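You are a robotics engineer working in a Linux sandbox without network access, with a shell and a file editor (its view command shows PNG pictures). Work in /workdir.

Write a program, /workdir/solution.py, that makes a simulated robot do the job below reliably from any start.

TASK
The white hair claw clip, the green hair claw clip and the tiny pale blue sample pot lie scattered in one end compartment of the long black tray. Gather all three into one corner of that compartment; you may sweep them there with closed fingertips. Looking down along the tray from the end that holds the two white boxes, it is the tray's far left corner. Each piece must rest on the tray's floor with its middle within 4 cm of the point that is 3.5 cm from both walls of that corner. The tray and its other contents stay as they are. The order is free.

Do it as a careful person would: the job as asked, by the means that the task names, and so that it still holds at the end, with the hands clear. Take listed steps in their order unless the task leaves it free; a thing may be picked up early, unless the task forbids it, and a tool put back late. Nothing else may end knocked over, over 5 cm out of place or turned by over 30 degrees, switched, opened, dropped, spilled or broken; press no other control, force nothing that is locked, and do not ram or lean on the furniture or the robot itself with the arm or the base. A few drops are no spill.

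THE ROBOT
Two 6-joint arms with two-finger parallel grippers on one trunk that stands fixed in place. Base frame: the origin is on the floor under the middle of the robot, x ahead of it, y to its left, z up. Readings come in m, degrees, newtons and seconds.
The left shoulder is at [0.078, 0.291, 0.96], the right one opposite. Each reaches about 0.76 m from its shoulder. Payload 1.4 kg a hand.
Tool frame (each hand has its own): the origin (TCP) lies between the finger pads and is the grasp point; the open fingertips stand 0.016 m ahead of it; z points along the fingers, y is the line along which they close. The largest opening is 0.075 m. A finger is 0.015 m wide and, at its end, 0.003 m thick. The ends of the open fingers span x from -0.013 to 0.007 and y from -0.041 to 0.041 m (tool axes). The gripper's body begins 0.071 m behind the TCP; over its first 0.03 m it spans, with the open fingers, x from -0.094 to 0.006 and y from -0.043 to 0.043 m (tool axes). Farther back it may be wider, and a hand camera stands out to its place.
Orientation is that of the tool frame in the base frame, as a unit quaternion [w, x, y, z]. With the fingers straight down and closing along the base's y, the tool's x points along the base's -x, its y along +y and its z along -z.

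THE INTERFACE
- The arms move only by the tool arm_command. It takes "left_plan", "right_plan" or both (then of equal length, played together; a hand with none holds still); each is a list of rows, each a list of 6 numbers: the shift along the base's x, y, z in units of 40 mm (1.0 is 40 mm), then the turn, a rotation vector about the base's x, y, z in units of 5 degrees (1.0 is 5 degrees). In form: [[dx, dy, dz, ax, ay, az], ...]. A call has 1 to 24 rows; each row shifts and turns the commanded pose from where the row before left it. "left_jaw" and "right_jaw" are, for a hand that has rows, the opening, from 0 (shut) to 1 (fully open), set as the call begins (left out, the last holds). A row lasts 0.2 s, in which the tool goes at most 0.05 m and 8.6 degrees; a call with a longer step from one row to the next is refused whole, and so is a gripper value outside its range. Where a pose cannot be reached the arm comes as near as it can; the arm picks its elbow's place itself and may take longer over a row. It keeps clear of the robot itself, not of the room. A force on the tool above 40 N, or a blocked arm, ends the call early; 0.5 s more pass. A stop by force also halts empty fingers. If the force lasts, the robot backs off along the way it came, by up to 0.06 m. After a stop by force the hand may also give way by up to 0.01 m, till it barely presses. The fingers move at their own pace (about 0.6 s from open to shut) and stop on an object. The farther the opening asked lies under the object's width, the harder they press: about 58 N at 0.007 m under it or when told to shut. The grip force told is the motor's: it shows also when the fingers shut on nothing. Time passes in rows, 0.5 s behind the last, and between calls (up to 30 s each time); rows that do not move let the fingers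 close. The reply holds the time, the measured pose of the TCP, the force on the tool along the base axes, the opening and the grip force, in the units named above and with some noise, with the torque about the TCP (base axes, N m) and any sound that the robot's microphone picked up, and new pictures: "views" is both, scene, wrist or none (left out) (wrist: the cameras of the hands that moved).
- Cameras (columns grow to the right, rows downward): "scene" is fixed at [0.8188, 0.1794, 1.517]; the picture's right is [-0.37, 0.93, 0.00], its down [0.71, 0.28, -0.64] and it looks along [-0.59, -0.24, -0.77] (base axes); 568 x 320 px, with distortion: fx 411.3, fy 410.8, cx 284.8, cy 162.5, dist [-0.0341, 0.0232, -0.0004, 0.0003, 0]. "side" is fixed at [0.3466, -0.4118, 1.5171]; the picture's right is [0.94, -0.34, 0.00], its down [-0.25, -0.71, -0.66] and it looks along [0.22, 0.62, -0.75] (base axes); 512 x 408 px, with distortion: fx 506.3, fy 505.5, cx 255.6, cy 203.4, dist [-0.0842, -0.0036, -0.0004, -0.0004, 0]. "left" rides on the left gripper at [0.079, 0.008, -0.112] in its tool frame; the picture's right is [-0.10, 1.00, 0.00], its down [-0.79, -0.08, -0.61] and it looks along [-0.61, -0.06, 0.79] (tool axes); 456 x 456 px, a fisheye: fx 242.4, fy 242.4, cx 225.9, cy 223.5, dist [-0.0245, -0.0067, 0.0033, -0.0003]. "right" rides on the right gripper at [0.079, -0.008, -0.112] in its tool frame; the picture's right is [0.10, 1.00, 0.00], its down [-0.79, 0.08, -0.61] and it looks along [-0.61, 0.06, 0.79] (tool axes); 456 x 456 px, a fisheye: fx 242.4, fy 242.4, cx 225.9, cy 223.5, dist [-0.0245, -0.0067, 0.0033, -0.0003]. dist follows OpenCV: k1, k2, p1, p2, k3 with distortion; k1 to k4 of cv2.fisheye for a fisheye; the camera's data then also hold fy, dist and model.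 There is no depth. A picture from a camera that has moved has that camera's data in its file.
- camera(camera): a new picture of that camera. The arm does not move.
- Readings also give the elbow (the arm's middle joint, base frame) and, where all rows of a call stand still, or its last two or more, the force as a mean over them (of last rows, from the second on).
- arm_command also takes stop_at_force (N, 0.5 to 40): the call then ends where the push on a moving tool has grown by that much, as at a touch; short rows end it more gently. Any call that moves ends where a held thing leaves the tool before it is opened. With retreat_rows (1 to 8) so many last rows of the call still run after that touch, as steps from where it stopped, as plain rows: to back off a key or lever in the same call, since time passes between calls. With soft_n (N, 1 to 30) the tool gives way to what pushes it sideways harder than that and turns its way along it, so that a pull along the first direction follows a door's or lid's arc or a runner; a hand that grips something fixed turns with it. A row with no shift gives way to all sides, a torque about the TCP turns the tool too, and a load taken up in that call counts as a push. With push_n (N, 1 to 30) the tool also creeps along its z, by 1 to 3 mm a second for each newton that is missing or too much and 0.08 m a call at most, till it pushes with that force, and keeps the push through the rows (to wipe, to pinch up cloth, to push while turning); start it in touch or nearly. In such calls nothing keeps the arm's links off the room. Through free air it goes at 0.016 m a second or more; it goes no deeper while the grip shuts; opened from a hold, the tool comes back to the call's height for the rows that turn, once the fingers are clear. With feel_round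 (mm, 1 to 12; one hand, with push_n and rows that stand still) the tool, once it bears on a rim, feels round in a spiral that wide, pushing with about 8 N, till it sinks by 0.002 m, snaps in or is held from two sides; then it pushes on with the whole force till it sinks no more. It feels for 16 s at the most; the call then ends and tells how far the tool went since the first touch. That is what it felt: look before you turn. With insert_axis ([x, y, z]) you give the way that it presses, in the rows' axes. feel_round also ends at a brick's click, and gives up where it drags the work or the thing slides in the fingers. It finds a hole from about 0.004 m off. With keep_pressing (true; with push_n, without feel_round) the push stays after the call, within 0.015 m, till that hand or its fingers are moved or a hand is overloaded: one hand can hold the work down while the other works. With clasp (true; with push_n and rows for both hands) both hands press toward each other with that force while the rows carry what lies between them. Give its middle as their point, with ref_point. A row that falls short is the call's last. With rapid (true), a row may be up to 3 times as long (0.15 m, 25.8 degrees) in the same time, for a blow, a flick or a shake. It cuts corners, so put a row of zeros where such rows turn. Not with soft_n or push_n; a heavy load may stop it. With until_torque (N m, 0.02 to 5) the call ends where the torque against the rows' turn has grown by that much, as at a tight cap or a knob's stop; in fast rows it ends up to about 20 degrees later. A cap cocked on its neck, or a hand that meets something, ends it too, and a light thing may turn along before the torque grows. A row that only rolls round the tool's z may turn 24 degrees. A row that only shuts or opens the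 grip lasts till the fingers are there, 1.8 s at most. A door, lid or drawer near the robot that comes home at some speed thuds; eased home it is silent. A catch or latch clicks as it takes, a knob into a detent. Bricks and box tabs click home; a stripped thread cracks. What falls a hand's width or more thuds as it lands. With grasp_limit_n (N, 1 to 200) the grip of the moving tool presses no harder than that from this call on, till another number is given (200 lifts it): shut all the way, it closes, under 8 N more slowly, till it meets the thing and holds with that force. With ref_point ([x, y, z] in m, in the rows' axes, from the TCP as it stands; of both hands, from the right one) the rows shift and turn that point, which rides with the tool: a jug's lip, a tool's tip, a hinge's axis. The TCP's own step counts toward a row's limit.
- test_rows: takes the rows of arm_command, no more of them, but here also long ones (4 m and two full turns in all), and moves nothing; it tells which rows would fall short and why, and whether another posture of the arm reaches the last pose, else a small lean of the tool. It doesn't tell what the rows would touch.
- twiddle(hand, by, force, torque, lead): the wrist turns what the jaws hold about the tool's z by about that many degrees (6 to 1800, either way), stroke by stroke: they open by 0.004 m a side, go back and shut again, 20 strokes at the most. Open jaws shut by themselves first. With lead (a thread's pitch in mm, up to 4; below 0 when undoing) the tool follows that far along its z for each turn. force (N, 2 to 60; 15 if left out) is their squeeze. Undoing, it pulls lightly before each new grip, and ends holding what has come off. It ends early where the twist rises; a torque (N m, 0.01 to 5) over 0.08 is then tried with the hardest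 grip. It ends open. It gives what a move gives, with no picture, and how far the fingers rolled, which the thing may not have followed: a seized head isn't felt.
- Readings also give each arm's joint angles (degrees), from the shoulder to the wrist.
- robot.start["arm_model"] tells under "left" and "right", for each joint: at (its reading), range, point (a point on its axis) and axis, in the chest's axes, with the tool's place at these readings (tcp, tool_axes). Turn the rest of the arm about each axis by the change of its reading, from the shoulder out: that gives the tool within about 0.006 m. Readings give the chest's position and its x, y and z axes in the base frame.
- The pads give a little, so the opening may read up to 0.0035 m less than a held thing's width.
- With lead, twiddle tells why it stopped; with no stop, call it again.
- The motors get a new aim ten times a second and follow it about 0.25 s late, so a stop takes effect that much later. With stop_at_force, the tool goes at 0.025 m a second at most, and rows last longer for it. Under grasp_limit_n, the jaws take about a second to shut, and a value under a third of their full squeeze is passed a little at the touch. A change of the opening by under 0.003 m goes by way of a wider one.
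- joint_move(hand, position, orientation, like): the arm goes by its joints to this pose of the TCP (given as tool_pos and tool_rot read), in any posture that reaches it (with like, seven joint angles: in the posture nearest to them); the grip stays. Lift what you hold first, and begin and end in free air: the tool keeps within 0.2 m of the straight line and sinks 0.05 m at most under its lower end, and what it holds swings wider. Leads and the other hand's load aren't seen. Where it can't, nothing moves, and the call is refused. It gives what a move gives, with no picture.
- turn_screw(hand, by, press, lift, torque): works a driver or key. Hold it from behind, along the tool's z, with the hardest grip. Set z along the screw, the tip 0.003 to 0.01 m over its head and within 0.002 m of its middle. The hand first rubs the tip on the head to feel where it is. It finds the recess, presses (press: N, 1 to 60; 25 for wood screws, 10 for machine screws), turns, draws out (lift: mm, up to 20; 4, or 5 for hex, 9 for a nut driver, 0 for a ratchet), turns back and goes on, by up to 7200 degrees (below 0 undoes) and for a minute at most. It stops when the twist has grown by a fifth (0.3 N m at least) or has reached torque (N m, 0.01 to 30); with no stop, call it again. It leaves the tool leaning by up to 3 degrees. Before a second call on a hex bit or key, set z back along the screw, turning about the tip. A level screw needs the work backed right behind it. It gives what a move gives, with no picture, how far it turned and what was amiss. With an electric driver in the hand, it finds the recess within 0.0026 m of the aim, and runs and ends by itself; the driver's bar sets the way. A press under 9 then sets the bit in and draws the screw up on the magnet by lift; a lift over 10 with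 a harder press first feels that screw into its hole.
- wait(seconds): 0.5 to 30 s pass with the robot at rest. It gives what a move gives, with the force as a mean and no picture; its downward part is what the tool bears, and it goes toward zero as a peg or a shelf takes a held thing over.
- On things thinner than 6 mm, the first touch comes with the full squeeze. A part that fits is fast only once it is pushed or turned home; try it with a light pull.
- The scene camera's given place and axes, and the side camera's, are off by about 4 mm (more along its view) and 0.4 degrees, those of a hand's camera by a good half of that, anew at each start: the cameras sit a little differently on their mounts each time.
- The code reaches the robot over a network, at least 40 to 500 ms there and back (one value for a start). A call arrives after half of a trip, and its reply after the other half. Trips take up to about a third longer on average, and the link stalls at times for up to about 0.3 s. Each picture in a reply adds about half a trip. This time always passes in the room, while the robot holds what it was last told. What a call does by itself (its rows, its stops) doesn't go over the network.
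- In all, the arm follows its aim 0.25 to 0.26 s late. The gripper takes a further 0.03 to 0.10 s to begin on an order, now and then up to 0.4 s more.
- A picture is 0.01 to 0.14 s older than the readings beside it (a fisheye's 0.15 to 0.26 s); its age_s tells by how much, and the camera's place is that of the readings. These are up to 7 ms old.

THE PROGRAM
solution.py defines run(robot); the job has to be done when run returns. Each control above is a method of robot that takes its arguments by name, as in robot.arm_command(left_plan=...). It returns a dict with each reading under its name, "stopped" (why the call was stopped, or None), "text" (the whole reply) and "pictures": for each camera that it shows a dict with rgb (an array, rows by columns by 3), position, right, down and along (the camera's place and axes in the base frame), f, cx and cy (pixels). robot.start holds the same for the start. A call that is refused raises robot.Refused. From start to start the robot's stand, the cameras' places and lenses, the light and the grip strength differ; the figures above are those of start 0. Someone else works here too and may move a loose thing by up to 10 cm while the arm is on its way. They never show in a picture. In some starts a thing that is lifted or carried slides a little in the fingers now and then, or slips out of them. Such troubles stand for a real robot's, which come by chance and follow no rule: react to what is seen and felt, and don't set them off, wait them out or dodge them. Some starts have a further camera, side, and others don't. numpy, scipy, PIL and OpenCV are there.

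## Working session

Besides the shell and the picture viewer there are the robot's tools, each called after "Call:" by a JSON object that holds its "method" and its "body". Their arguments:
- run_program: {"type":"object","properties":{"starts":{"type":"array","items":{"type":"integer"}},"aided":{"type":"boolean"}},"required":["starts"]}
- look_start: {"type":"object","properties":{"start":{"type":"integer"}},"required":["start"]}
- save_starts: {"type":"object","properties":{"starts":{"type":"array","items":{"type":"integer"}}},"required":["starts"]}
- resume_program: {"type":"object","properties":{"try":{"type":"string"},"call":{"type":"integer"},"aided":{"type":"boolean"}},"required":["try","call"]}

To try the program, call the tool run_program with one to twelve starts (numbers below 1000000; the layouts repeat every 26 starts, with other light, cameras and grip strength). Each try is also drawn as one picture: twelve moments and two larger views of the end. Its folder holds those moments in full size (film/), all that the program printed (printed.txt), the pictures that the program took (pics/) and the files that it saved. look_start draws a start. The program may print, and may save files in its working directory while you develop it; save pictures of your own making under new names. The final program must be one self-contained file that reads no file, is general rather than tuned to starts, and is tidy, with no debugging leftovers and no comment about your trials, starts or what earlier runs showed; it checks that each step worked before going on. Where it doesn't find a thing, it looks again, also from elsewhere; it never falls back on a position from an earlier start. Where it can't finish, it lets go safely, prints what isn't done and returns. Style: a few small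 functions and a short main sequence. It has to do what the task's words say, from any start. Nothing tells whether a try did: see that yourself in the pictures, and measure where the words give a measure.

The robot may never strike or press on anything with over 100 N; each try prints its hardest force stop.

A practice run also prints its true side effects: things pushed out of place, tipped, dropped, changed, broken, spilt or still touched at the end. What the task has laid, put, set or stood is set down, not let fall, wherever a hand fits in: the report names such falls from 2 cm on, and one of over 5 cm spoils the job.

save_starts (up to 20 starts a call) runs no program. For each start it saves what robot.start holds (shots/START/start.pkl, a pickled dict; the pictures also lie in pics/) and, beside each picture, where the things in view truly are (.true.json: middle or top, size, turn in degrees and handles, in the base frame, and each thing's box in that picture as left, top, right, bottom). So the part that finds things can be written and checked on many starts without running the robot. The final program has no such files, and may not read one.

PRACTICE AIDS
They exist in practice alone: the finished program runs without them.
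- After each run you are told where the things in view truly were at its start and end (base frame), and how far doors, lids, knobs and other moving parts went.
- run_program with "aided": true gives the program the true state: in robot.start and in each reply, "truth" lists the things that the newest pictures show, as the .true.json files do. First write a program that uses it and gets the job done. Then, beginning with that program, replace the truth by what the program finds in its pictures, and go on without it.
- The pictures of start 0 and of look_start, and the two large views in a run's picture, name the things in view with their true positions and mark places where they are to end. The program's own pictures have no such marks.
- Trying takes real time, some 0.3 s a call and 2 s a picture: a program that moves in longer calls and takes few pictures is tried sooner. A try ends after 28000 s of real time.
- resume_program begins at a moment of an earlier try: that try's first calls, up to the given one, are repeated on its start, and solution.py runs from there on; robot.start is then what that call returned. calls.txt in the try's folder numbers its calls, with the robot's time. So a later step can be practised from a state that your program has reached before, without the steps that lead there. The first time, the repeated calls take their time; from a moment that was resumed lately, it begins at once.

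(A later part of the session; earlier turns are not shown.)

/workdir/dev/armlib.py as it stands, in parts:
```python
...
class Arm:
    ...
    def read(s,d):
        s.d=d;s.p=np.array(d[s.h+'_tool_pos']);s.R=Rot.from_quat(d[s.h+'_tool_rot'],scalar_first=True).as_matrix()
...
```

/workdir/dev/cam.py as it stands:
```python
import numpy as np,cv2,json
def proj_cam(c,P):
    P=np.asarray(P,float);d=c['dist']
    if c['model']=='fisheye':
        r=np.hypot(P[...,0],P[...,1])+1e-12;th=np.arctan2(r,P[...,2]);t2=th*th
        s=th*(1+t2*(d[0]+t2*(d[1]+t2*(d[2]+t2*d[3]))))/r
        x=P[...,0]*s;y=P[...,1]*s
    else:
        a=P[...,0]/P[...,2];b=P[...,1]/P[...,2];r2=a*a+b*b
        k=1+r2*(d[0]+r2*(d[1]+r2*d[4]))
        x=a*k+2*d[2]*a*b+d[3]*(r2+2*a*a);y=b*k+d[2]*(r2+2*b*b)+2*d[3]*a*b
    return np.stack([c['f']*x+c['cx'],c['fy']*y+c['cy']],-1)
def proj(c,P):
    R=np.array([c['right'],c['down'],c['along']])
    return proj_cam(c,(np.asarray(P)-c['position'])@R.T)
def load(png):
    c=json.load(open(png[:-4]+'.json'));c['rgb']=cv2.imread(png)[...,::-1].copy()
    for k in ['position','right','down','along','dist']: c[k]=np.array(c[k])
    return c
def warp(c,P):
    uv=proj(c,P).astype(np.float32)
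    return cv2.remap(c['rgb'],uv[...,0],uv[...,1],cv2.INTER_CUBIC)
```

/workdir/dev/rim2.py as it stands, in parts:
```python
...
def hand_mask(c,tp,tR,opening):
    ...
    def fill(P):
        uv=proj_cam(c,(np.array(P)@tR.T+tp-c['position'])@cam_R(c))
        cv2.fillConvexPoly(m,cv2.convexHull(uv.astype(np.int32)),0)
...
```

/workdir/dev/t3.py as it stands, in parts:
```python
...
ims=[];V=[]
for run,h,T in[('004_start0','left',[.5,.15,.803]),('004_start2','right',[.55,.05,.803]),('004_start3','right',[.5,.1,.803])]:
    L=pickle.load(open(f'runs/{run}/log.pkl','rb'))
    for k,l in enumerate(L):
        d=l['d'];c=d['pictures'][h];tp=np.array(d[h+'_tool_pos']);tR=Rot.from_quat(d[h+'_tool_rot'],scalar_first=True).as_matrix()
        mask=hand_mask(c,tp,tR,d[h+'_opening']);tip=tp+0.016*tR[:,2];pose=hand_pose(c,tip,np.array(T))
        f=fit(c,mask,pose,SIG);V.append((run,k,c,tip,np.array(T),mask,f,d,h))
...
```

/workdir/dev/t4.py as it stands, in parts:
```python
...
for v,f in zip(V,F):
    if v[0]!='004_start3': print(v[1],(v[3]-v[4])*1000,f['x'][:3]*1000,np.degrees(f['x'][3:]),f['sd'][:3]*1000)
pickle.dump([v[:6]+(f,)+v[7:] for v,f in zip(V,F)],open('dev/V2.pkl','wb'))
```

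```bash
cd /workdir; mkdir -p src; cat > src/a_vision.py <<'E'
"""Sweep the two hair clips and the sample pot into the far left corner of the black tray.

Tray frame: the origin is the middle of the tray's floor, y points to the end with the white
boxes and z up, so the goal corner is at (+x, -y). Lengths are in metres, angles in radians.
"""
import itertools

import cv2
import numpy as np
from scipy import ndimage
from scipy.optimize import least_squares
from scipy.spatial.transform import Rotation

INNER = np.array([0.0679, 0.1745])  # half width and half length inside the walls
OUTER = np.array([0.0715, 0.1778])
RIM_Z, TRIM_Z, FOOT_Z = 0.049, 0.0422, -0.0021
DIVIDER_Y, DIVIDER_Z = -0.0622, 0.0467
LOW = -INNER  # the compartment's floor spans from LOW to HIGH
HIGH = np.array([INNER[0], DIVIDER_Y])
CORNER = np.array([INNER[0], -INNER[1]])
GOAL = CORNER + [-0.035, 0.035]

TIP = np.array([0.0, 0.0, 0.016])  # the fingers' end in the tool frame
RNG = np.random.default_rng(0)


def turn(rotvec):
    rotvec = np.asarray(rotvec, float)
    return Rotation.from_rotvec(rotvec.reshape(-1, 3)).as_matrix().reshape(rotvec.shape + (3,))


def about_z(angle):
    return turn(np.multiply.outer(angle, [0.0, 0.0, 1.0]))


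def apply(rot, vec):
    return (rot @ np.asarray(vec)[..., None])[..., 0]


def norm(vec):
    return np.linalg.norm(vec, axis=-1)


# ---------------------------------------------------------------- fitting edge models to pictures

class Picture:
    """A camera picture with its lens model and a mask of the pixels that may be used."""

    def __init__(self, data):
        self.data = data
        self.rgb = np.asarray(data["rgb"], np.uint8)
        self.rot = np.array([data["right"], data["down"], data["along"]], float).T
        self.pos = np.array(data["position"], float)
        self.grey = cv2.GaussianBlur(self.rgb.mean(axis=2, dtype=np.float32), (0, 0), 0.6)
        self.usable = np.ones(self.grey.shape, np.uint8)

    def project(self, points):
        """Pixels of points that are given in the camera's frame."""
        lens = self.data
        k = np.r_[lens.get("dist", []), np.zeros(5)]
        x, y, z = np.moveaxis(points, -1, 0)
        if lens.get("model") == "fisheye":
            r = np.hypot(x, y) + 1e-12
            angle = np.arctan2(r, z)
            scale = angle * np.polyval([k[3], k[2], k[1], k[0], 1], angle ** 2) / r
            u, v = x * scale, y * scale
        else:
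            x, y = x / np.maximum(z, 1e-3), y / np.maximum(z, 1e-3)
            r2 = np.minimum(x * x + y * y, 1.5)
            scale = np.polyval([k[4], k[1], k[0], 1], r2)
            u = x * scale + 2 * k[2] * x * y + k[3] * (r2 + 2 * x * x)
            v = y * scale + 2 * k[3] * x * y + k[2] * (r2 + 2 * y * y)
        return np.stack([lens["f"] * u + lens["cx"], lens.get("fy", lens["f"]) * v + lens["cy"]], -1)

    def index(self, pixels):
        """Row, column and usability of each pixel."""
        rows, cols = self.usable.shape
        col, row = np.moveaxis(np.rint(pixels).astype(int), -1, 0)
        within = (col >= 0) & (col < cols) & (row >= 0) & (row < rows)
        row, col = row.clip(0, rows - 1), col.clip(0, cols - 1)
        return row, col, within & (self.usable[row, col] > 0)

    def project_edges(self, edges, rot, shift):
        """Pixels of edge samples, and the normals there that point to the brighter side."""
        point, along, bright = (edges[:, i] @ np.swapaxes(rot, -1, -2) for i in range(3))
        point = point + shift[..., None, :]
        pixel = self.project(point)
        normal = (self.project(point + 0.001 * along) - pixel)[..., ::-1] * [1, -1]
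        side = np.sign((normal * (self.project(point + 0.001 * bright) - pixel)).sum(-1))
        return pixel, normal * (side / (norm(normal) + 1e-9))[..., None]

    def edge_strength(self, bins=16):
        """For each direction, a map of how clearly the picture brightens that way (0 to 1)."""
        gy, gx = np.gradient(cv2.GaussianBlur(self.grey, (0, 0), 0.8))
        slope, angle = np.hypot(gx, gy), np.arctan2(gy, gx)
        level = 0.1 * np.percentile(self.grey, 75)
        strength = slope / (slope + level)
        return [strength * np.clip(6 * np.cos(angle - 2 * np.pi * i / bins) - 4.8, 0, 1)
                for i in range(bins)]

    def nearest_edges(self, pixel, normal, reach):
        """The steepest brightening within reach along each normal, and whether there is one."""
        steps = np.arange(-reach - 0.5, reach + 0.6, 0.5)
        line = pixel[:, None] + steps[:, None] * normal[:, None]
        tangent = (normal[:, ::-1] * [1, -1])[:, None]
        profile = np.mean([ndimage.map_coordinates(self.grey, (line + d * tangent).T[::-1], mode="nearest").T
                           for d in (-1.5, 0, 1.5)], axis=0)
        slope = profile[:, 2:] - profile[:, :-2]
        best = slope.argmax(1)
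        peak = best.clip(1, slope.shape[1] - 2)
        a, b, c = (slope[np.arange(len(peak)), peak + d] for d in (-1, 0, 1))
        found = (best == peak) & (b > 2.5) & self.index(pixel)[2]
        offset = steps[peak + 1] + found * 0.25 * (a - c) / np.minimum(a - 2 * b + c, -1e-6)
        return pixel + offset[:, None] * normal, found


def edge(start, end, bright, spacing=0.006):
    """Samples of a straight edge: each holds a point, the edge's direction and its bright side."""
    start, span = np.array(start, float), np.subtract(end, start)
    parts = np.linspace(0, 1, int(norm(span) / spacing) + 2)[1:-1]
    return [[start + part * span, span / norm(span), bright] for part in parts]


def search_pose(views, guess, spread, count):
    """Evolve random poses until the edge models lie on the pictures' edges.

    A view is (picture, edges, place), where place(pose) maps the model to the camera's frame.
    """
    poses = guess + RNG.normal(size=(count, len(guess))) * spread
    poses[0] = guess
    strengths = [picture.edge_strength() for picture, _, _ in views]
    for blur in (9, 7, 5, 4, 3, 2, 2, 1, 1):
        score = -0.002 * (((poses - guess) / spread) ** 2).sum(1)
        for (picture, edges, place), strength in zip(views, strengths):
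            disc = cv2.getStructuringElement(cv2.MORPH_ELLIPSE, (2 * blur - 1,) * 2)
            maps = np.array([cv2.GaussianBlur(cv2.dilate(m, disc), (0, 0), 0.6 * blur) for m in strength])
            pixel, normal = picture.project_edges(edges[::3], *place(poses))
            row, col, seen = picture.index(pixel)
            way = np.rint(np.arctan2(normal[..., 1], normal[..., 0]) / (2 * np.pi) * len(maps)).astype(int)
            score += np.where(seen, maps[way % len(maps), row, col], 0.3).mean(1) / len(views)
        best = poses[np.argsort(-score)[:40]]
        a, b, c = best[RNG.integers(len(best), size=(3, 500))]
        poses = np.vstack([best, guess, a + RNG.uniform(0, 0.8, (len(a), 1)) * (b - c)])
    return best[0]


def refine_pose(views, pose, guess, spread):
    """Least-squares fit to the nearest edges; also gives the share of edge samples that match."""
    def distances(pose):
        return np.concatenate([((picture.project_edges(edges, *place(pose))[0] - hit) * normal).sum(1)[found]
                               for (picture, edges, place), (normal, hit, found) in zip(views, matches)])

    def residuals(pose):
        d = distances(pose) / 0.5
        return np.r_[np.sign(d) * np.sqrt(np.log1p(d * d)), (pose - guess) / spread]

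    for reach in (3, 2, 2):
        matches, seen = [], 0
        for picture, edges, place in views:
            pixel, normal = picture.project_edges(edges, *place(pose))
            matches.append((normal, *picture.nearest_edges(pixel, normal, reach)))
            seen += picture.index(pixel)[2].sum()
        pose = least_squares(residuals, pose, x_scale=spread, max_nfev=30).x
    return pose, (abs(distances(pose)) < 1).sum() / max(seen, 60)


def fit_pose(views, guess, spread, count=1500):
    guess, spread = np.asarray(guess, float), np.asarray(spread, float)
    return refine_pose(views, search_pose(views, guess, spread, count), guess, spread)


def tray_edges(eye=None):
    """The tray's edges that show from eye (tray frame); without an eye, those of its rim alone."""
    def side(half, z, out, bright):
        middle, run = out * half, out[::-1] * half
        return edge([*(middle - run), z], [*(middle + run), z], bright)

    edges = []
    for out in np.array([[1, 0], [-1, 0], [0, 1], [0, -1]]):
        edges += side(INNER, RIM_Z, out, [*out, 0])
        if eye is None:
            continue
        beyond = out @ (eye[:2] - out * OUTER)
        if beyond > 0.1 * eye[2]:
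            edges += side(OUTER, FOOT_Z, out, [*out, 0])
        if abs(beyond) > 0.3 * eye[2]:
            edges += side(OUTER if beyond > 0 else INNER, TRIM_Z, out, [0, 0, 1])[::2]
    if eye is not None:
        edges += edge([LOW[0], DIVIDER_Y, DIVIDER_Z], [*HIGH, DIVIDER_Z], [0, 1, 0])
        for out in np.array([[1, 1], [1, -1], [-1, 1], [-1, -1]]):
            beyond = out * eye[:2] - OUTER
            if beyond.max() > 0.1 * eye[2] and beyond.min() < 0:
                edges += edge([*(out * OUTER), 0], [*(out * OUTER), TRIM_Z], [*out, 0])
    return np.array(edges, float)


E
cat > dev/t5.py <<'E'
import sys;sys.path[:0]=['dev','src']
from a_vision import *
from rim2 import hand_mask
import pickle,time
np.set_printoptions(precision=1,suppress=True,linewidth=160)
SIG=np.r_[[0.008]*3,[0.06]*3];S2=np.r_[[0.003]*3,[0.02]*3]
out={}
for run,h,T in[('004_start0','left',[.5,.15,.803]),('004_start2','right',[.55,.05,.803]),('004_start3','right',[.5,.1,.803])]:
    L=pickle.load(open(f'runs/{run}/log.pkl','rb'));x=None;T=np.array(T);X=[]
    for k,l in enumerate(L):
        d=l['d'];c=d['pictures'][h];tp=np.array(d[h+'_tool_pos']);tR=Rotation.from_quat(d[h+'_tool_rot'],scalar_first=True).as_matrix()
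        P=Picture(c);P.usable=hand_mask(c,tp,tR,d[h+'_opening']);tip=tp+0.016*tR[:,2]
        def place(x):
            E=turn(x[...,3:]);R=np.swapaxes(E@P.rot,-1,-2)
            return R,apply(R,T-tip-x[...,:3]-E@(P.pos-tip))
        v=[(P,tray_edges(P.pos-T),place)];t=time.time()
        x1,s1=fit_pose(v,0*SIG,SIG);t=time.time()-t
        x,s=(x1,s1) if k<2 else fit_pose(v,x,S2);X.append(np.r_[x[:3]*1000,np.degrees(x[3:]),s*100]);out[run,k]=x
        if run=='004_start0' and k%2 or abs(x-x1)[:3].max()>0.001: print(k,x[:3]*1000,np.degrees(x[3:]),round(s,2),'| cold diff',(x1-x)[:3]*1000,round(s1,2),round(t,2))
    print(run,np.min(X[1:],0),np.max(X[1:],0))
pickle.dump(out,open('dev/X.pkl','wb'))
E
python3 dev/t5.py
```

```text
1 [2.2 3.  4.2] [ 1.6 -1.5 -0.1] 0.84 | cold diff [0. 0. 0.] 0.84 0.65
3 [ 1.1 -1.2  3.1] [ 1.6 -1.2 -0.2] 0.91 | cold diff [-0. -0. -0.] 0.91 0.67
5 [2.  0.8 2.7] [ 1.5 -1.7  0.2] 0.96 | cold diff [-0. -0. -0.] 0.96 0.6
7 [ 0.5 -1.   3. ] [ 1.7 -1.7  0. ] 0.97 | cold diff [ 0. -0.  0.] 0.97 0.7
9 [ 1.  -0.8  3. ] [ 1.7 -1.5 -0. ] 0.91 | cold diff [ 0. -0. -0.] 0.91 0.66
11 [1.5 0.6 2. ] [ 1.8 -1.4  0. ] 0.89 | cold diff [ 0. -0. -0.] 0.89 0.63
13 [2.2 1.5 1.9] [ 1.8 -1.5  0.2] 0.92 | cold diff [-0. -0. -0.] 0.92 0.69
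15 [ 0.6 -0.1  2.7] [ 1.7 -1.  -0.4] 0.93 | cold diff [-0.  0.  0.] 0.93 0.68
17 [2.  2.4 2.7] [ 1.7 -1.2 -0.1] 0.92 | cold diff [ 0.  0. -0.] 0.92 0.66
19 [0.2 0.3 2.9] [ 1.9 -1.2 -0.1] 1.0 | cold diff [-0.  0.  0.] 1.0 0.59
21 [0.4 0.  2.7] [ 1.9 -1.1 -0.1] 0.98 | cold diff [-0.  0. -0.] 0.98 0.62
23 [1.4 1.5 1.7] [ 2.  -1.2 -0.1] 1.0 | cold diff [ 0. -0. -0.] 1.0 0.63
25 [2.  2.2 1.9] [ 1.9 -1.1 -0. ] 1.0 | cold diff [-0.  0.  0.] 1.0 0.6
27 [-0.1  0.6  2.3] [ 2.2 -1.  -0.3] 0.98 | cold diff [-0. -0.  0.] 0.98 0.7
29 [1.3 3.  2.7] [ 2.1 -1.1 -0.1] 0.96 | cold diff [ 0.  0. -0.] 0.96 0.63
31 [-0.5  0.9  2.6] [ 2.2 -1.  -0.3] 0.93 | cold diff [ 0.  0. -0.] 0.93 0.64
33 [-0.4  0.8  2.6] [ 2.1 -1.  -0.3] 0.96 | cold diff [ 0. -0. -0.] 0.96 0.64
35 [ 0.2  3.4 -0.3] [ 2.3 -0.6 -0.2] 0.96 | cold diff [ 0.  0. -0.] 0.96 0.7
37 [0.9 3.1 1.7] [ 2.2 -0.9 -0.2] 0.96 | cold diff [-0. -0.  0.] 0.96 0.67
39 [2.7 2.8 2.4] [ 1.8 -1.3 -0.1] 0.84 | cold diff [ 0.  0. -0.] 0.84 0.64
004_start0 [-0.8 -1.4 -0.3  1.5 -1.8 -0.4 83.2] [  2.7   3.4   4.2   2.3  -0.6   0.3 100. ]
004_start2 [-5.2 -6.4 -2.2  0.7  1.2 -2.5 82.3] [  0.   -0.4   0.5   1.3   2.4  -1.9 100. ]
004_start3 [-6.1 -5.8 -0.8 -0.4 -1.5 -3.  79.9] [-0.6  2.6  1.1  0.8 -0.3 -2.5 99.4]
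```

```bash
cd /workdir; cat > dev/t6.py <<'E'
import sys;sys.path[:0]=['dev','src']
from a_vision import *
import pickle,time
np.set_printoptions(precision=1,suppress=True,linewidth=160)
g=dict(t0=0.002,t1=0.0075,t1b=0.009,t2=0.022,t3=0.024,xa=-0.008,xb=-0.04,zb=-0.061)
def fedges(g,opening):
    o=opening/2;E=[]
    def e(a,b,br,n):
        a=np.array(a);b=np.array(b);return [[a+u*(b-a),(b-a)/norm(b-a),br] for u in np.linspace(0,1,n)]
    for s in(-1,1):
        E+=e([.0065,s*(o+g['t0']),.013],[.0065,s*(o+g['t1']),-.007],[0,s,0],8)
        E+=e([.0065,s*(o+g['t1b']),-.013],[.0065,s*(o+g['t2']),-.043],[0,s,0],12)
        E+=e([.0065,s*(o+g['t3']),-.052],[.0065,s*(o+g['t3']),-.059],[0,s,0],4)
        if o>0.03: E+=e([g['xa'],s*o,.008],[g['xb'],s*o,-.035],[0,-s,0],14)
    if o>0.03: E+=e([.0065,-0.024,g['zb']],[.0065,-0.010,g['zb']],[0,0,1],8)
    return np.array(E)
V=[]
def add(name,d,h):
    P=Picture(d['pictures'][h]);tp=np.array(d[h+'_tool_pos']);tR=Rotation.from_quat(d[h+'_tool_rot'],scalar_first=True).as_matrix()
    R=P.rot.T@tR;t=P.rot.T@(tp-P.pos)
    def place(x):
        E=turn(x[...,3:]);return E@R,apply(E,t+x[...,:3]@R.T)
    V.append([name,P,place,d[h+'_opening'],None])
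for s in range(40):
    d=pickle.load(open(f'shots/{s}/start.pkl','rb'))
    for h in['left','right']: add(f'{s}{h}',d,h)
for run,h in[('004_start0','left'),('004_start2','right'),('004_start3','right')]:
    L=pickle.load(open(f'runs/{run}/log.pkl','rb'))
    for k in(0,1,-1): add(f'{run}_{k}',L[k]['d'],h)
SP=np.r_[[0.0025]*3,[0.003]*3]
for v in V: v[4],sc=fit_pose([(v[1],fedges(g,v[3]),v[2])],0*SP,SP,500)
keys=list(g)
for it in range(5):
    H=np.zeros((len(keys),)*2);b=np.zeros(len(keys));S=[]
    for v in V:
        name,P,place,op,x=v;E=fedges(g,op);x,sc=refine_pose([(P,E,place)],x,0*SP,SP);v[4]=x;S.append(sc)
        px,n=P.project_edges(E,*place(x));hit,ok=P.nearest_edges(px,n,3)
        def dist(x,E): return((P.project_edges(E,*place(x))[0]-hit)*n).sum(1)[ok]
        r=dist(x,E);w=4/(1+(r/(0.5 if it>1 else 1.5))**2)
        Jx=np.array([(dist(x+1e-5*e,E)-r)/1e-5 for e in np.eye(6)]).T;Jg=np.array([(dist(x,fedges(dict(g,**{k:g[k]+1e-4}),op))-r)/1e-4 for k in keys]).T
        A=Jx.T@(w[:,None]*Jx)+np.diag(1/SP**2);B=Jx.T@(w[:,None]*Jg)
        H+=Jg.T@(w[:,None]*Jg)-B.T@np.linalg.solve(A,B);b+=Jg.T@(w*r)-B.T@np.linalg.solve(A,Jx.T@(w*r)+x/SP**2)
    for k,s in zip(keys,-np.linalg.solve(H,b)): g[k]+=s
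    print({k:round(float(v)*1000,2) for k,v in g.items()})
X=np.array([v[4] for v in V]);print(X[:80].mean(0)*1000,X[:80].std(0)*1000,abs(X).max(0)*1000,np.sort(S)[:10]*100,np.median(S))
for v,s in list(zip(V,S))[80:]:
    R,t=v[2](v[4]);R0,t0=v[2](0*SP);print(v[0],v[4]*1000,R0.T@(R@TIP+t-R0@TIP-t0)*1000,s)
ims=[]
for v in [V[i] for i in np.argsort(S)[[0,1,2,50]]]:
    im=cv2.resize((255*(v[1].rgb[...,::-1]/255.)**.6).astype(np.uint8),None,fx=3,fy=3)
    E=fedges(g,v[3]);E=np.r_[E,[[[x,s*.0385,.016],[0,1,0],[0,0,1]] for s in(-1,1) for x in(0.0065,0)]]
    for u in v[1].project_edges(E,*v[2](v[4]))[0]: cv2.circle(im,tuple(np.rint(u*3+1).astype(int)),1,(0,255,0),-1)
    ims.append(im[500:1000,180:1170])
cv2.imwrite('pics/z.png',np.vstack([np.hstack(ims[:2]),np.hstack(ims[2:])]))
E
python3 dev/t6.py
```

```text
{'t0': 1.45, 't1': 5.2, 't1b': 6.59, 't2': 19.05, 't3': 22.29, 'xa': -12.31, 'xb': -41.97, 'zb': -62.95}
{'t0': 1.26, 't1': 4.92, 't1b': 5.85, 't2': 18.18, 't3': 21.74, 'xa': -14.03, 'xb': -42.53, 'zb': -64.11}
{'t0': 1.38, 't1': 5.05, 't1b': 5.98, 't2': 18.32, 't3': 21.74, 'xa': -14.12, 'xb': -42.35, 'zb': -64.24}
{'t0': 1.42, 't1': 5.09, 't1b': 6.04, 't2': 18.39, 't3': 21.72, 'xa': -14.19, 'xb': -42.32, 'zb': -64.27}
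{'t0': 1.42, 't1': 5.09, 't1b': 6.03, 't2': 18.39, 't3': 21.69, 'xa': -14.24, 'xb': -42.32, 'zb': -64.32}
[ 1.8 -0.3 -0.2  0.4 -0.3 -0.2] [2.2 1.5 2.5 1.5 1.2 1.5] [7.2 3.6 8.4 3.8 3.4 4.1] [38.1 47.6 47.6 50.  53.6 54.8 54.8 57.1 57.1 58.3] 0.7142857142857143
004_start0_0 [ 2.3 -0.9  2.   2.4  0.5 -0.8] [ 2.6 -0.8  2.2] 0.6547619047619048
004_start0_1 [ 2.1 -1.1  3.5  1.1 -0.4 -2.5] [ 2.3 -1.2  3.6] 0.7976190476190477
004_start0_-1 [ 2.3 -1.   3.4  0.1 -1.1 -3.9] [ 2.4 -1.3  3.4] 0.7857142857142857
004_start2_0 [ 1.5 -0.9  1.3  2.1 -2.  -1. ] [ 1.7 -1.2  1.5] 0.7619047619047619
004_start2_1 [ 1.4 -1.5  1.4 -0.3 -0.5  0.1] [ 1.4 -1.5  1.3] 0.5476190476190477
004_start2_-1 [ 1.1 -1.1  1.1  1.6 -2.2 -1.4] [ 1.3 -1.5  1.2] 0.47619047619047616
004_start3_0 [-3.2  1.1 -0.  -0.2 -2.2 -2.5] [-3.2  0.7 -0.1] 0.7619047619047619
004_start3_1 [-2.6  1.2  0.3 -1.1 -2.  -2.5] [-2.8  0.9  0.2] 0.7380952380952381
004_start3_-1 [-2.8  0.6  0.3 -1.3 -2.2 -2.8] [-3.   0.2  0.2] 0.7023809523809523
```

View /workdir/pics/z.png

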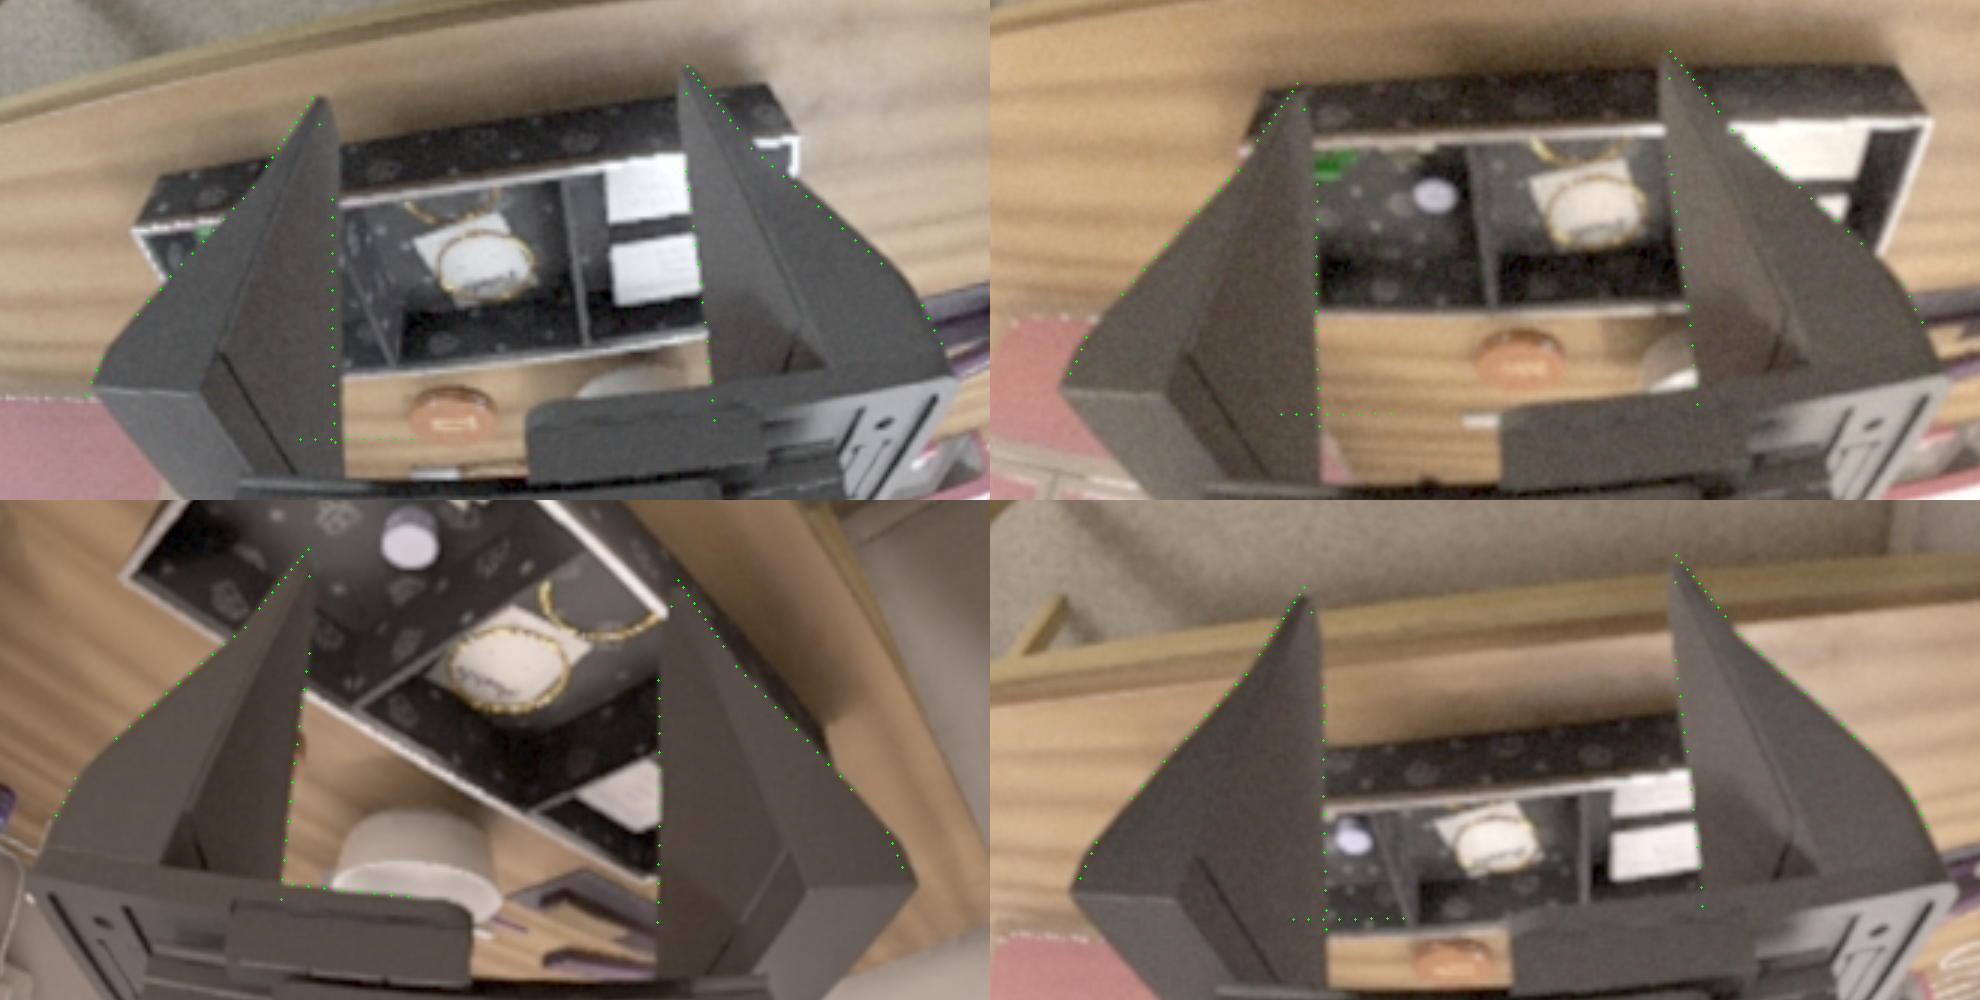

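```bash
cd /workdir; python3 - <<'E'
s=open('dev/t6.py').read()
s=s.replace("g=dict(t0=0.002,t1=0.0075,t1b=0.009,t2=0.022,t3=0.024,xa=-0.008,xb=-0.04,zb=-0.061)","g=dict(t0=0.002,t1=0.0058,t1b=0.007,t2=0.0195,t3=0.0225,xa=-0.011,xb=-0.04,zb=-0.0628,zt=0.016)")
s=s.replace("def fedges(g,opening):\n    o=opening/2;","def fedges(g,opening):\n    m=np.sign(opening);o=abs(opening)/2;")
s=s.replace("E+=e([.0065,-0.024,g['zb']],[.0065,-0.010,g['zb']],[0,0,1],8)","E+=e([.0065,-0.023*m,g['zb']],[.0065,-0.008*m,g['zb']],[0,0,1],8)\n    for s in(-1,1): E+=e([.0065,s*(o+.0003),g['zt']],[.0065,s*(o+.0008),g['zt']],[0,0,1],2)")
s=s.replace("d[h+'_opening'],None","d[h+'_opening']*(1 if h=='right' else -1),None").replace("range(5):","range(8):")
open('dev/t6.py','w').write(s)
E
python3 dev/t6.py
```

```text
{'t0': 1.29, 't1': 4.94, 't1b': 5.89, 't2': 18.28, 't3': 21.69, 'xa': -14.14, 'xb': -42.55, 'zb': -63.67, 'zt': 12.8}
{'t0': 0.87, 't1': 4.57, 't1b': 5.39, 't2': 17.72, 't3': 21.28, 'xa': -15.31, 'xb': -43.35, 'zb': -64.12, 'zt': 11.55}
{'t0': 1.1, 't1': 4.83, 't1b': 5.72, 't2': 18.06, 't3': 21.39, 'xa': -15.15, 'xb': -43.05, 'zb': -63.95, 'zt': 12.04}
{'t0': 1.21, 't1': 4.91, 't1b': 5.84, 't2': 18.2, 't3': 21.41, 'xa': -15.08, 'xb': -42.92, 'zb': -63.88, 'zt': 12.24}
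{'t0': 1.26, 't1': 4.94, 't1b': 5.88, 't2': 18.25, 't3': 21.42, 'xa': -15.05, 'xb': -42.86, 'zb': -63.86, 'zt': 12.32}
{'t0': 1.27, 't1': 4.95, 't1b': 5.89, 't2': 18.27, 't3': 21.42, 'xa': -15.04, 'xb': -42.83, 'zb': -63.85, 'zt': 12.35}
{'t0': 1.28, 't1': 4.95, 't1b': 5.9, 't2': 18.27, 't3': 21.42, 'xa': -15.03, 'xb': -42.82, 'zb': -63.85, 'zt': 12.36}
{'t0': 1.28, 't1': 4.95, 't1b': 5.9, 't2': 18.27, 't3': 21.42, 'xa': -15.03, 'xb': -42.82, 'zb': -63.84, 'zt': 12.37}
[ 1.9 -0.2 -0.1  0.2 -0.5 -0.7] [2.1 1.5 2.5 1.7 1.  1.6] [7.  3.1 6.4 4.3 3.1 4. ] [40.9 43.2 45.5 46.6 50.  53.4 54.5 54.5 61.4 62.5] 0.7386363636363636
004_start0_0 [ 2.5 -0.8  2.3  1.7 -0.1 -0.9] [ 2.7 -0.8  2.4] 0.6818181818181818
004_start0_1 [ 2.4 -1.   2.4  2.2 -0.9 -2.3] [ 2.7 -1.2  2.5] 0.8863636363636364
004_start0_-1 [ 2.6 -1.   2.2  1.9 -1.2 -3.7] [ 2.9 -1.2  2.4] 0.8863636363636364
004_start2_0 [ 1.7 -1.   0.7  2.4 -1.3 -1.3] [ 2.  -1.3  0.8] 0.7727272727272727
004_start2_1 [ 1.7 -1.5  0.7  0.1 -0.2  0.2] [ 1.7 -1.5  0.7] 0.5454545454545454
004_start2_-1 [ 1.6 -1.1  0.4  1.5 -2.2 -1.6] [ 1.7 -1.4  0.5] 0.45454545454545453
004_start3_0 [-2.8  0.9 -0.6 -0.9 -1.3 -3.1] [-2.9  0.7 -0.7] 0.75
004_start3_1 [-2.3  1.2 -0.4 -1.5 -1.5 -1.6] [-2.5  1.  -0.5] 0.6931818181818182
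004_start3_-1 [-2.4  0.5 -0.3 -1.6 -1.9 -2.3] [-2.7  0.2 -0.5] 0.6590909090909091
```

```bash
cd /workdir; python3 - <<'E'
s=open('dev/t6.py').read()
s=s.replace("g=dict(t0=0.002,t1=0.0058,t1b=0.007,t2=0.0195,t3=0.0225,xa=-0.011,xb=-0.04,zb=-0.0628,zt=0.016)","g=dict(t0=0.0013,t1=0.005,t1b=0.0059,t2=0.0183,t3=0.0214,xa=-0.013,xb=-0.041,zb=-0.064,zt=0.0124,x=0.0084,xh=0.0084,xbar=0.0084)")
s=s.replace("[.0065,s*(o+g['t2'])","[g['xh'],s*(o+g['t2'])").replace("[.0065,s*(o+g['t3'])","[g['xh'],s*(o+g['t3'])").replace("[.0065,-0.0","[.0084,-0.0").replace(",xbar=0.0084","").replace("[.0065,","[g['x'],")
open('dev/t6.py','w').write(s)
E
python3 dev/t6.py
```

```text
{'t0': 1.24, 't1': 4.94, 't1b': 5.85, 't2': 14.59, 't3': 19.09, 'xa': -13.25, 'xb': -41.02, 'zb': -64.18, 'zt': 12.19, 'x': 8.27, 'xh': 11.39}
{'t0': 1.36, 't1': 5.06, 't1b': 6.13, 't2': 14.7, 't3': 18.87, 'xa': -13.72, 'xb': -41.44, 'zb': -63.47, 'zt': 12.87, 'x': 8.32, 'xh': 11.57}
{'t0': 1.35, 't1': 4.98, 't1b': 5.96, 't2': 15.67, 't3': 19.62, 'xa': -13.44, 'xb': -41.13, 'zb': -63.85, 'zt': 12.53, 'x': 8.29, 'xh': 10.61}
{'t0': 1.29, 't1': 4.92, 't1b': 5.85, 't2': 16.15, 't3': 19.97, 'xa': -13.31, 'xb': -41.01, 'zb': -63.99, 'zt': 12.32, 'x': 8.33, 'xh': 10.14}
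{'t0': 1.26, 't1': 4.9, 't1b': 5.82, 't2': 16.34, 't3': 20.11, 'xa': -13.26, 'xb': -40.97, 'zb': -64.04, 'zt': 12.24, 'x': 8.34, 'xh': 9.95}
{'t0': 1.25, 't1': 4.91, 't1b': 5.83, 't2': 16.39, 't3': 20.15, 'xa': -13.23, 'xb': -40.96, 'zb': -64.05, 'zt': 12.24, 'x': 8.34, 'xh': 9.91}
{'t0': 1.25, 't1': 4.91, 't1b': 5.83, 't2': 16.4, 't3': 20.16, 'xa': -13.22, 'xb': -40.96, 'zb': -64.05, 'zt': 12.23, 'x': 8.34, 'xh': 9.9}
{'t0': 1.25, 't1': 4.91, 't1b': 5.83, 't2': 16.4, 't3': 20.16, 'xa': -13.22, 'xb': -40.96, 'zb': -64.05, 'zt': 12.23, 'x': 8.34, 'xh': 9.9}
[ 0.2 -0.2 -0.2 -0.1 -0.7 -0.8] [2.1 1.5 2.4 1.7 1.1 1.9] [5.2 3.2 6.2 4.3 3.5 4.9] [45.5 46.6 46.6 55.7 56.8 62.5 62.5 62.5 63.6 64.8] 0.7386363636363636
004_start0_0 [ 0.7 -0.7  2.4  1.5 -1.1 -1.8] [ 0.9 -0.8  2.6] 0.6931818181818182
004_start0_1 [ 0.6 -0.9  2.5  2.1 -2.  -3.5] [ 0.9 -1.2  2.7] 0.875
004_start0_-1 [ 0.8 -0.8  2.4  1.6 -2.7 -4.8] [ 1.  -1.2  2.5] 0.8863636363636364
004_start2_0 [-0.1 -1.2  0.8  2.3 -0.3 -0.2] [ 0.2 -1.3  1. ] 0.7613636363636364
004_start2_1 [-0.  -1.4  0.9 -0.3 -0.6  0.4] [-0.1 -1.5  0.9] 0.5568181818181818
004_start2_-1 [-0.2 -1.1  0.5  1.  -2.1 -1.1] [-0.1 -1.4  0.6] 0.4659090909090909
004_start3_0 [-4.4  0.8 -0.5 -2.2 -0.5 -2.1] [-4.7  0.7 -0.6] 0.75
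004_start3_1 [-3.9  1.1 -0.2 -2.3 -1.  -0.4] [-4.3  1.  -0.4] 0.7045454545454546
004_start3_-1 [-4.1  0.4 -0.2 -2.4 -1.2 -1. ] [-4.4  0.2 -0.4] 0.6818181818181818
```

```bash
cd /workdir; cat > src/b_tray.py <<'E'
def finger_edges(side, opening):
    """The outline of the open fingers and of their slider as the hand's camera sees it."""
    outline = [((8.3, 1.0, 14.5), (8.3, 5.3, -9.0), 1), ((8.2, 5.1, -11.0), (10.0, 17.1, -45.0), 1),
               ((9.9, 20.2, -50.0), (9.9, 20.2, -61.0), 1), ((-12.0, 0.0, 10.0), (-42.3, 0.0, -37.0), -1)]
    edges = []
    for sign, (start, end, outward) in itertools.product((-1, 1), outline):
        ends = (np.array([start, end]) / 1000 + [0, opening / 2, 0]) * [1, sign, 1]
        edges += edge(*ends, [0, sign * outward, 0], 0.002)
    sign = 1 if side == "left" else -1
    edges += edge([0.0084, sign * 0.006, -0.064], [0.0084, sign * 0.025, -0.064], [0, 0, 1], 0.002)
    return np.array(edges, float)


# ---------------------------------------------------------------- finding the tray and the pieces

def top_view(picture, rot, shift, low, high, z):
    """The picture on a level plane of the tray, 1 mm a cell (rows along x), and its usable cells."""
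    x, y = np.meshgrid(*(np.arange(a, b, 0.001) for a, b in zip(low, high)), indexing="ij")
    pixel = picture.project(np.stack([x, y, 0 * x + z], -1) @ rot.T + shift).astype(np.float32)
    colours = cv2.remap(picture.rgb, pixel[..., 0], pixel[..., 1], cv2.INTER_LINEAR)
    return colours.astype(np.float32), picture.index(pixel)[2]


def level_view(picture):
    """The view of a level tray at the pose (x, y, z, yaw) from a fixed camera."""
    def place(pose):
        return picture.rot.T @ about_z(pose[..., 3]), (pose[..., :3] - picture.pos) @ picture.rot
    return picture, tray_edges(), place


def dark_patches(pictures, count=5):
    """Poses within the arms' reach at which a dark patch of the tray's size lies on a lighter ground."""
    grid = np.meshgrid(np.arange(0.25, 0.85, 0.02), np.arange(-0.5, 0.5, 0.02), np.arange(0.7, 0.95, 0.05),
                       np.arange(0, np.pi, np.pi / 12))
    poses = np.stack(grid, -1).reshape(-1, 4)
    rim = tray_edges()[::5]
    points = np.vstack([rim[:, 0] - 0.02 * rim[:, 2], rim[:, 0] + 0.04 * rim[:, 2]])
    score = 0
    for picture, _, place in map(level_view, pictures):
        dark = cv2.blur(np.float32(picture.grey < 0.45 * np.percentile(picture.grey, 75)), (7, 7))
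        rot, shift = place(poses)
        row, col, seen = picture.index(picture.project(points @ np.swapaxes(rot, 1, 2) + shift[:, None]))
        inner, outer = np.split(np.where(seen, dark[row, col], 0.5), 2, axis=1)
        score = score + inner.mean(1) - outer.mean(1)
    for _ in range(count):
        best = poses[score.argmax()]
        score[norm(poses[:, :3] - best[:3]) < 0.07] = -np.inf
        yield best


def find_tray(pictures):
    """The tray's rotation and position in the base frame, from fixed cameras, or None."""
    def brightness(pose, low, high):
        cells = [top_view(p, *place(pose), low, high, 0.02) for p, _, place in views]
        return np.concatenate([[0]] + [colours.min(axis=2)[seen] for colours, seen in cells]).mean()

    views = [level_view(picture) for picture in pictures]
    spread = np.array([0.02, 0.02, 0.03, 0.15])
    for guess in dark_patches(pictures):
        pose = search_pose(views, guess, spread, 1500)
        fits = [fit_pose([view], pose, spread / 4, 300) for view in views]
        poses = [pose for pose, share in fits if share > 0.65]
        if poses:
            pose = np.mean(poses, axis=0)
            if brightness(pose, LOW, HIGH) > brightness(pose, -HIGH, -LOW):
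                pose[3] += np.pi
            return about_z(pose[3]), pose[:3]
    return None


E
cat > dev/t7.py <<'E'
import sys,pickle,time,json
exec(open('src/a_vision.py').read()+open('src/b_tray.py').read())
np.set_printoptions(precision=1,suppress=True,linewidth=160)
fp=fit_pose;S=[]
def fit_pose(*a):
    r=fp(*a);S.append(round(float(r[1]),2));return r
for s in range(int(sys.argv[1]),int(sys.argv[2])):
    d=pickle.load(open(f'shots/{s}/start.pkl','rb'))
    T=np.array([t for t in json.load(open(f'shots/{s}/pics/000_scene.true.json'))['things'] if t['name']=='lift-out tray'][0]['centre']);T[2]=.803
    o=f'{s} '
    for cams in(['scene'],['side'],['scene','side']):
        t=time.time();S.clear();r=find_tray([Picture(d['pictures'][c]) for c in cams])
        o+=' | '+('None' if r is None else f"{(r[1]-T)*1000} {np.degrees(np.arctan2(r[0][1,0],r[0][0,0])):.1f}")+f' {S} {time.time()-t:.1f}s'
    print(o,flush=True)
E
export OMP_NUM_THREADS=1; python3 dev/t7.py 0 20 > /tmp/a.txt & python3 dev/t7.py 20 40 > /tmp/b.txt; wait; cat /tmp/a.txt /tmp/b.txt
```

```text
0  | [-1.5  3.1  9. ] 0.1 [0.99] 2.6s | None [0.3, 0.24, 0.28, 0.24, 0.21] 7.4s | [-0.   2.3  2.7] 0.2 [0.99, 0.82] 4.7s
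1  | [4.4 4.9 2.9] -0.3 [0.89] 2.5s | [  7.  -39.6 -41.7] 0.0 [0.73] 2.4s | [1.9 2.4 0.2] -0.1 [0.89, 1.0] 4.9s
2  | [-9.1  4.5  2.2] -0.1 [0.96] 2.3s | [-2.6 -1.2  2.2] -0.2 [0.34, 0.6, 0.41, 0.38, 0.89] 6.9s | [-5.9  1.5  2.4] -0.2 [0.95, 0.89] 4.6s
3  | [-3.8  6.8 -6. ] -0.4 [0.93] 3.0s | [-0.   3.8 -2.9] 0.4 [0.64, 0.89] 3.3s | [-1.9  5.2 -4.3] -0.0 [0.93, 0.89] 4.4s
4  | [ 5.9 -2.3 -3.8] -0.5 [0.76] 2.5s | [ 3.   3.5 -3.2] -0.0 [0.42, 0.58, 0.9] 4.5s | [ 4.4  0.5 -3.4] -0.3 [0.76, 0.91] 4.8s
5  | [-0.9 -1.5 -5.4] -0.4 [1.0] 2.3s | [ 0.3  4.4 -1.5] -0.1 [0.36, 0.47, 0.38, 0.95] 5.8s | [-0.3  1.5 -3.5] -0.2 [1.0, 0.95] 4.8s
6  | [-1.3 -5.5 -7.3] -0.3 [0.76] 2.1s | None [0.41, 0.5, 0.51, 0.39, 0.62] 6.8s | [-0.1  0.4 -6.4] -0.2 [0.76, 0.71] 4.4s
7  | [ 4.3 -0.9 -5. ] 0.2 [0.31, 0.34, 0.33, 0.46, 0.75] 5.8s | [-0.8 -1.2 -2.1] 0.2 [0.86] 2.1s | [ 1.8 -1.2 -3.4] 0.2 [0.75, 0.86] 4.2s
8  | [-186.1 -134.9 -115.5] -90.6 [0.66] 1.9s | [ -5.8  13.9 -12.6] 0.3 [0.87] 2.0s | [-4.6  3.7 -9. ] -0.1 [0.73, 0.86] 4.4s
9  | [ 5.1  0.1 -8. ] -0.2 [0.86] 2.0s | [-2.6 -0.2 -2.8] 0.3 [0.43, 0.6, 0.77] 4.4s | [ 1.2 -0.1 -5.4] 0.0 [0.86, 0.77] 4.5s
10  | [3.  0.2 1.8] -0.2 [0.28, 0.33, 0.36, 0.71] 4.5s | [ 2.2 -2.8 -5.6] 0.1 [0.84] 2.2s | [ 2.6  0.4 -0.9] -0.0 [0.71, 0.88] 3.8s
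11  | [4.6 1.9 1.1] -0.8 [0.89] 2.0s | [-3.3 -1.5 -3.4] 0.0 [0.98] 1.9s | [ 0.6  0.7 -0.7] -0.4 [0.89, 1.0] 3.9s
12  | [ -4.1 -11.8  -9.3] -0.0 [0.88] 2.2s | [ 6.4 -2.  -0.4] -0.0 [0.45, 0.45, 0.46, 0.41, 0.81] 6.1s | [ 1.3  0.1 -6.1] -0.0 [0.88, 0.8] 4.0s
13  | [-2.6 -0.5  3.6] -0.2 [0.95] 2.3s | None [0.33, 0.35, 0.32, 0.46, 0.36] 6.3s | [ 1.1 -2.9  0.1] 0.1 [0.95, 1.0] 4.3s
14  | [-2.6  2.1 -6.9] -0.4 [0.88] 1.9s | [-4.2 -7.3 -7. ] -0.2 [0.91] 2.3s | [-3.4 -2.6 -6.9] -0.3 [0.88, 0.91] 4.1s
15  | [ 4.9 -0.7  0.5] -0.6 [0.94] 1.9s | [-3.5  2.8 -4.7] 0.1 [0.85] 2.0s | [ 0.6  1.2 -2.3] -0.3 [0.93, 0.85] 4.4s
16  | [-5.4 -1.   5.3] -0.5 [0.9] 2.1s | [  2.2  44.3 -42.2] -0.0 [0.74] 2.0s | [-2.1  0.   0.8] -0.3 [0.9, 0.88] 4.6s
17  | [-3.  -3.1 -3.2] -0.7 [0.89] 2.0s | [-2.2 -0.6 -5.6] 0.1 [0.88] 2.1s | [-2.6 -1.8 -4.5] -0.3 [0.89, 0.88] 4.3s
18  | [-0.4 -3.9 -2.6] -0.5 [0.94] 2.3s | [-3.2  5.9 -5.2] 0.2 [0.39, 0.49, 0.42, 0.85] 5.6s | [-1.9  0.8 -3.7] -0.2 [0.94, 0.85] 3.8s
19  | [-2.2 -5.9 -0.3] -0.1 [0.99] 2.2s | [ -1.2   7.1 -11.3] 0.1 [1.0] 2.1s | [-1.5 -0.3 -4.6] -0.0 [0.99, 0.98] 4.6s
20  | [-2.5  4.1 -2.1] -0.4 [0.86] 2.5s | [-194.8 -154.9 -119.6] 0.3 [0.66] 2.5s | [-1.2  0.6 -0.2] -0.1 [0.86, 0.72] 4.3s
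21  | [-7.4 -2.9 -5.7] 0.0 [0.99] 2.3s | [ 0.1  1.7 -3.8] 0.0 [0.44, 0.58, 0.58, 0.57, 0.88] 6.7s | [-3.6 -0.5 -4.8] 0.0 [0.99, 0.87] 4.6s
22  | [-1.8  4.   3.8] -0.4 [0.43, 0.78] 3.2s | [ 0.3  1.7 -0.8] 0.1 [0.9] 1.9s | [-0.8  2.8  1.6] -0.1 [0.78, 0.9] 4.4s
23  | [ -6.1   5.5 -10. ] 0.2 [0.97] 2.1s | [-2.7 -5.2 -5. ] -0.2 [0.97] 2.2s | [-4.3  0.2 -7. ] -0.0 [0.96, 1.0] 3.9s
24  | [-2.6 -6.8 -8.4] -0.6 [0.79] 2.3s | [-3.6  3.1 -4.9] -0.1 [0.87] 2.8s | [-3.1 -2.1 -6.4] -0.4 [0.79, 0.87] 4.4s
25  | [-124.3 -146.9 -151.3] -0.2 [0.66] 2.3s | [ 0.1  1.8 -2. ] 0.0 [0.87] 2.7s | [-0.6 -0.  -4.9] -0.1 [0.85, 0.87] 5.4s
26  | [ 2.2 -1.8 -2.6] -0.7 [0.86] 2.5s | None [0.46, 0.48, 0.48, 0.55, 0.32] 6.6s | [ 0.5 -0.1 -4.8] -0.3 [0.24, 0.24, 0.86, 0.89] 7.1s
27  | [-5.6  5.4 -3.8] -0.4 [0.93] 2.2s | [ -5.8  -5.2 -13.9] -0.4 [0.91] 2.4s | [-5.5  0.2 -8.5] -0.4 [0.93, 0.91] 4.5s
28  | [1.9 7.8 5.6] -0.1 [0.97] 2.0s | [ 0.9 -1.6 -7.4] 0.2 [0.38, 1.0] 3.1s | [ 1.3  3.3 -0.6] 0.0 [0.97, 1.0] 4.4s
29  | [ 1.3  1.9 -5.6] -0.3 [0.84] 1.9s | None [0.5, 0.57, 0.47, 0.38, 0.62] 6.6s | [ 0.6  1.3 -4.3] -0.2 [0.41, 0.43, 0.84, 0.67] 6.2s
30  | [-1.3 -1.1 -1.6] -0.5 [0.38, 0.69] 3.2s | [ 3.5 12.8 -5.6] -0.2 [0.6, 0.92] 3.4s | [ 0.9  5.2 -3. ] -0.4 [0.33, 0.39, 0.69, 0.93] 6.0s
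31  | [-5.7 -4.9 -9.9] -0.3 [0.99] 2.0s | [-0.  -0.6 -2.2] -0.1 [0.28, 0.41, 1.0] 4.2s | [-2.8 -2.8 -6. ] -0.2 [0.99, 1.0] 3.8s
32  | [-138.2 -141.7 -152. ] -0.7 [0.48, 0.66] 3.1s | None [0.45, 0.49, 0.4, 0.42, 0.53] 6.4s | [-4.1 -1.6 -2.6] -0.7 [0.84, 0.65] 4.1s
33  | [  0.3  -5.6 -10.1] -0.0 [0.99] 2.4s | [ 1.2  5.8 -0.9] 0.0 [0.78] 2.5s | [ 1.1  0.7 -4.6] -0.0 [0.99, 0.78] 3.9s
34  | [ 0.9 -5.7  5.4] -0.3 [0.76] 2.2s | [-3.2  6.9 -4.6] 0.3 [0.86] 2.5s | [-1.   0.   0.9] 0.0 [0.76, 0.86] 4.2s
35  | [ 1.8  0.  -2.1] -0.3 [0.86] 2.1s | [-4.2  5.8 -2.4] 0.3 [0.88] 2.3s | [-1.2  2.8 -2.2] 0.0 [0.86, 0.88] 4.3s
36  | None [0.52, 0.49, 0.61, 0.18, 0.41] 5.9s | [  2.6 -53.8   0.3] 180.0 [0.4, 0.35, 0.26, 0.69] 5.7s | [-0.6 -2.6  0.8] -0.3 [0.74, 0.89] 4.3s
37  | [ 3.4 -3.7 -4.3] -0.3 [0.44, 0.43, 0.8] 4.2s | [-206.6 -156.1 -143.4] 0.0 [0.74] 2.0s | [ 0.6 -1.1 -4. ] -0.1 [0.79, 0.88] 4.5s
38  | [-0.5 -0.4 -1.2] -0.6 [0.95] 2.3s | [  1.9   8.9 -11.4] -0.2 [0.88] 2.2s | [ 0.6  3.2 -5.3] -0.4 [0.95, 0.88] 4.2s
39  | [ 3.5 -2.6 -5.2] 0.1 [0.28, 0.47, 0.87] 4.2s | [-0.3  4.4 -4.4] -0.0 [0.87] 2.3s | [ 1.6  0.9 -4.7] 0.0 [0.87, 0.87] 4.4s
```

```bash
cd /workdir; python3 - <<'E'
import cv2,numpy as np
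rows=[]
for s in [8,32,36]:
    im=cv2.imread(f'shots/{s}/pics/000_scene.png');g=cv2.GaussianBlur(im.mean(2).astype(np.float32),(0,0),0.6)
    d=(g<0.45*np.percentile(g,75))*255
    th=cv2.morphologyEx(np.log(g+15),cv2.MORPH_TOPHAT,np.ones((5,5)))
    rows.append(np.hstack([im,np.dstack([d]*3),np.dstack([np.clip(th*400,0,255)]*3)]).astype(np.uint8))
cv2.imwrite('pics/z.png',np.vstack(rows))
E
```

```text
(no output)
```

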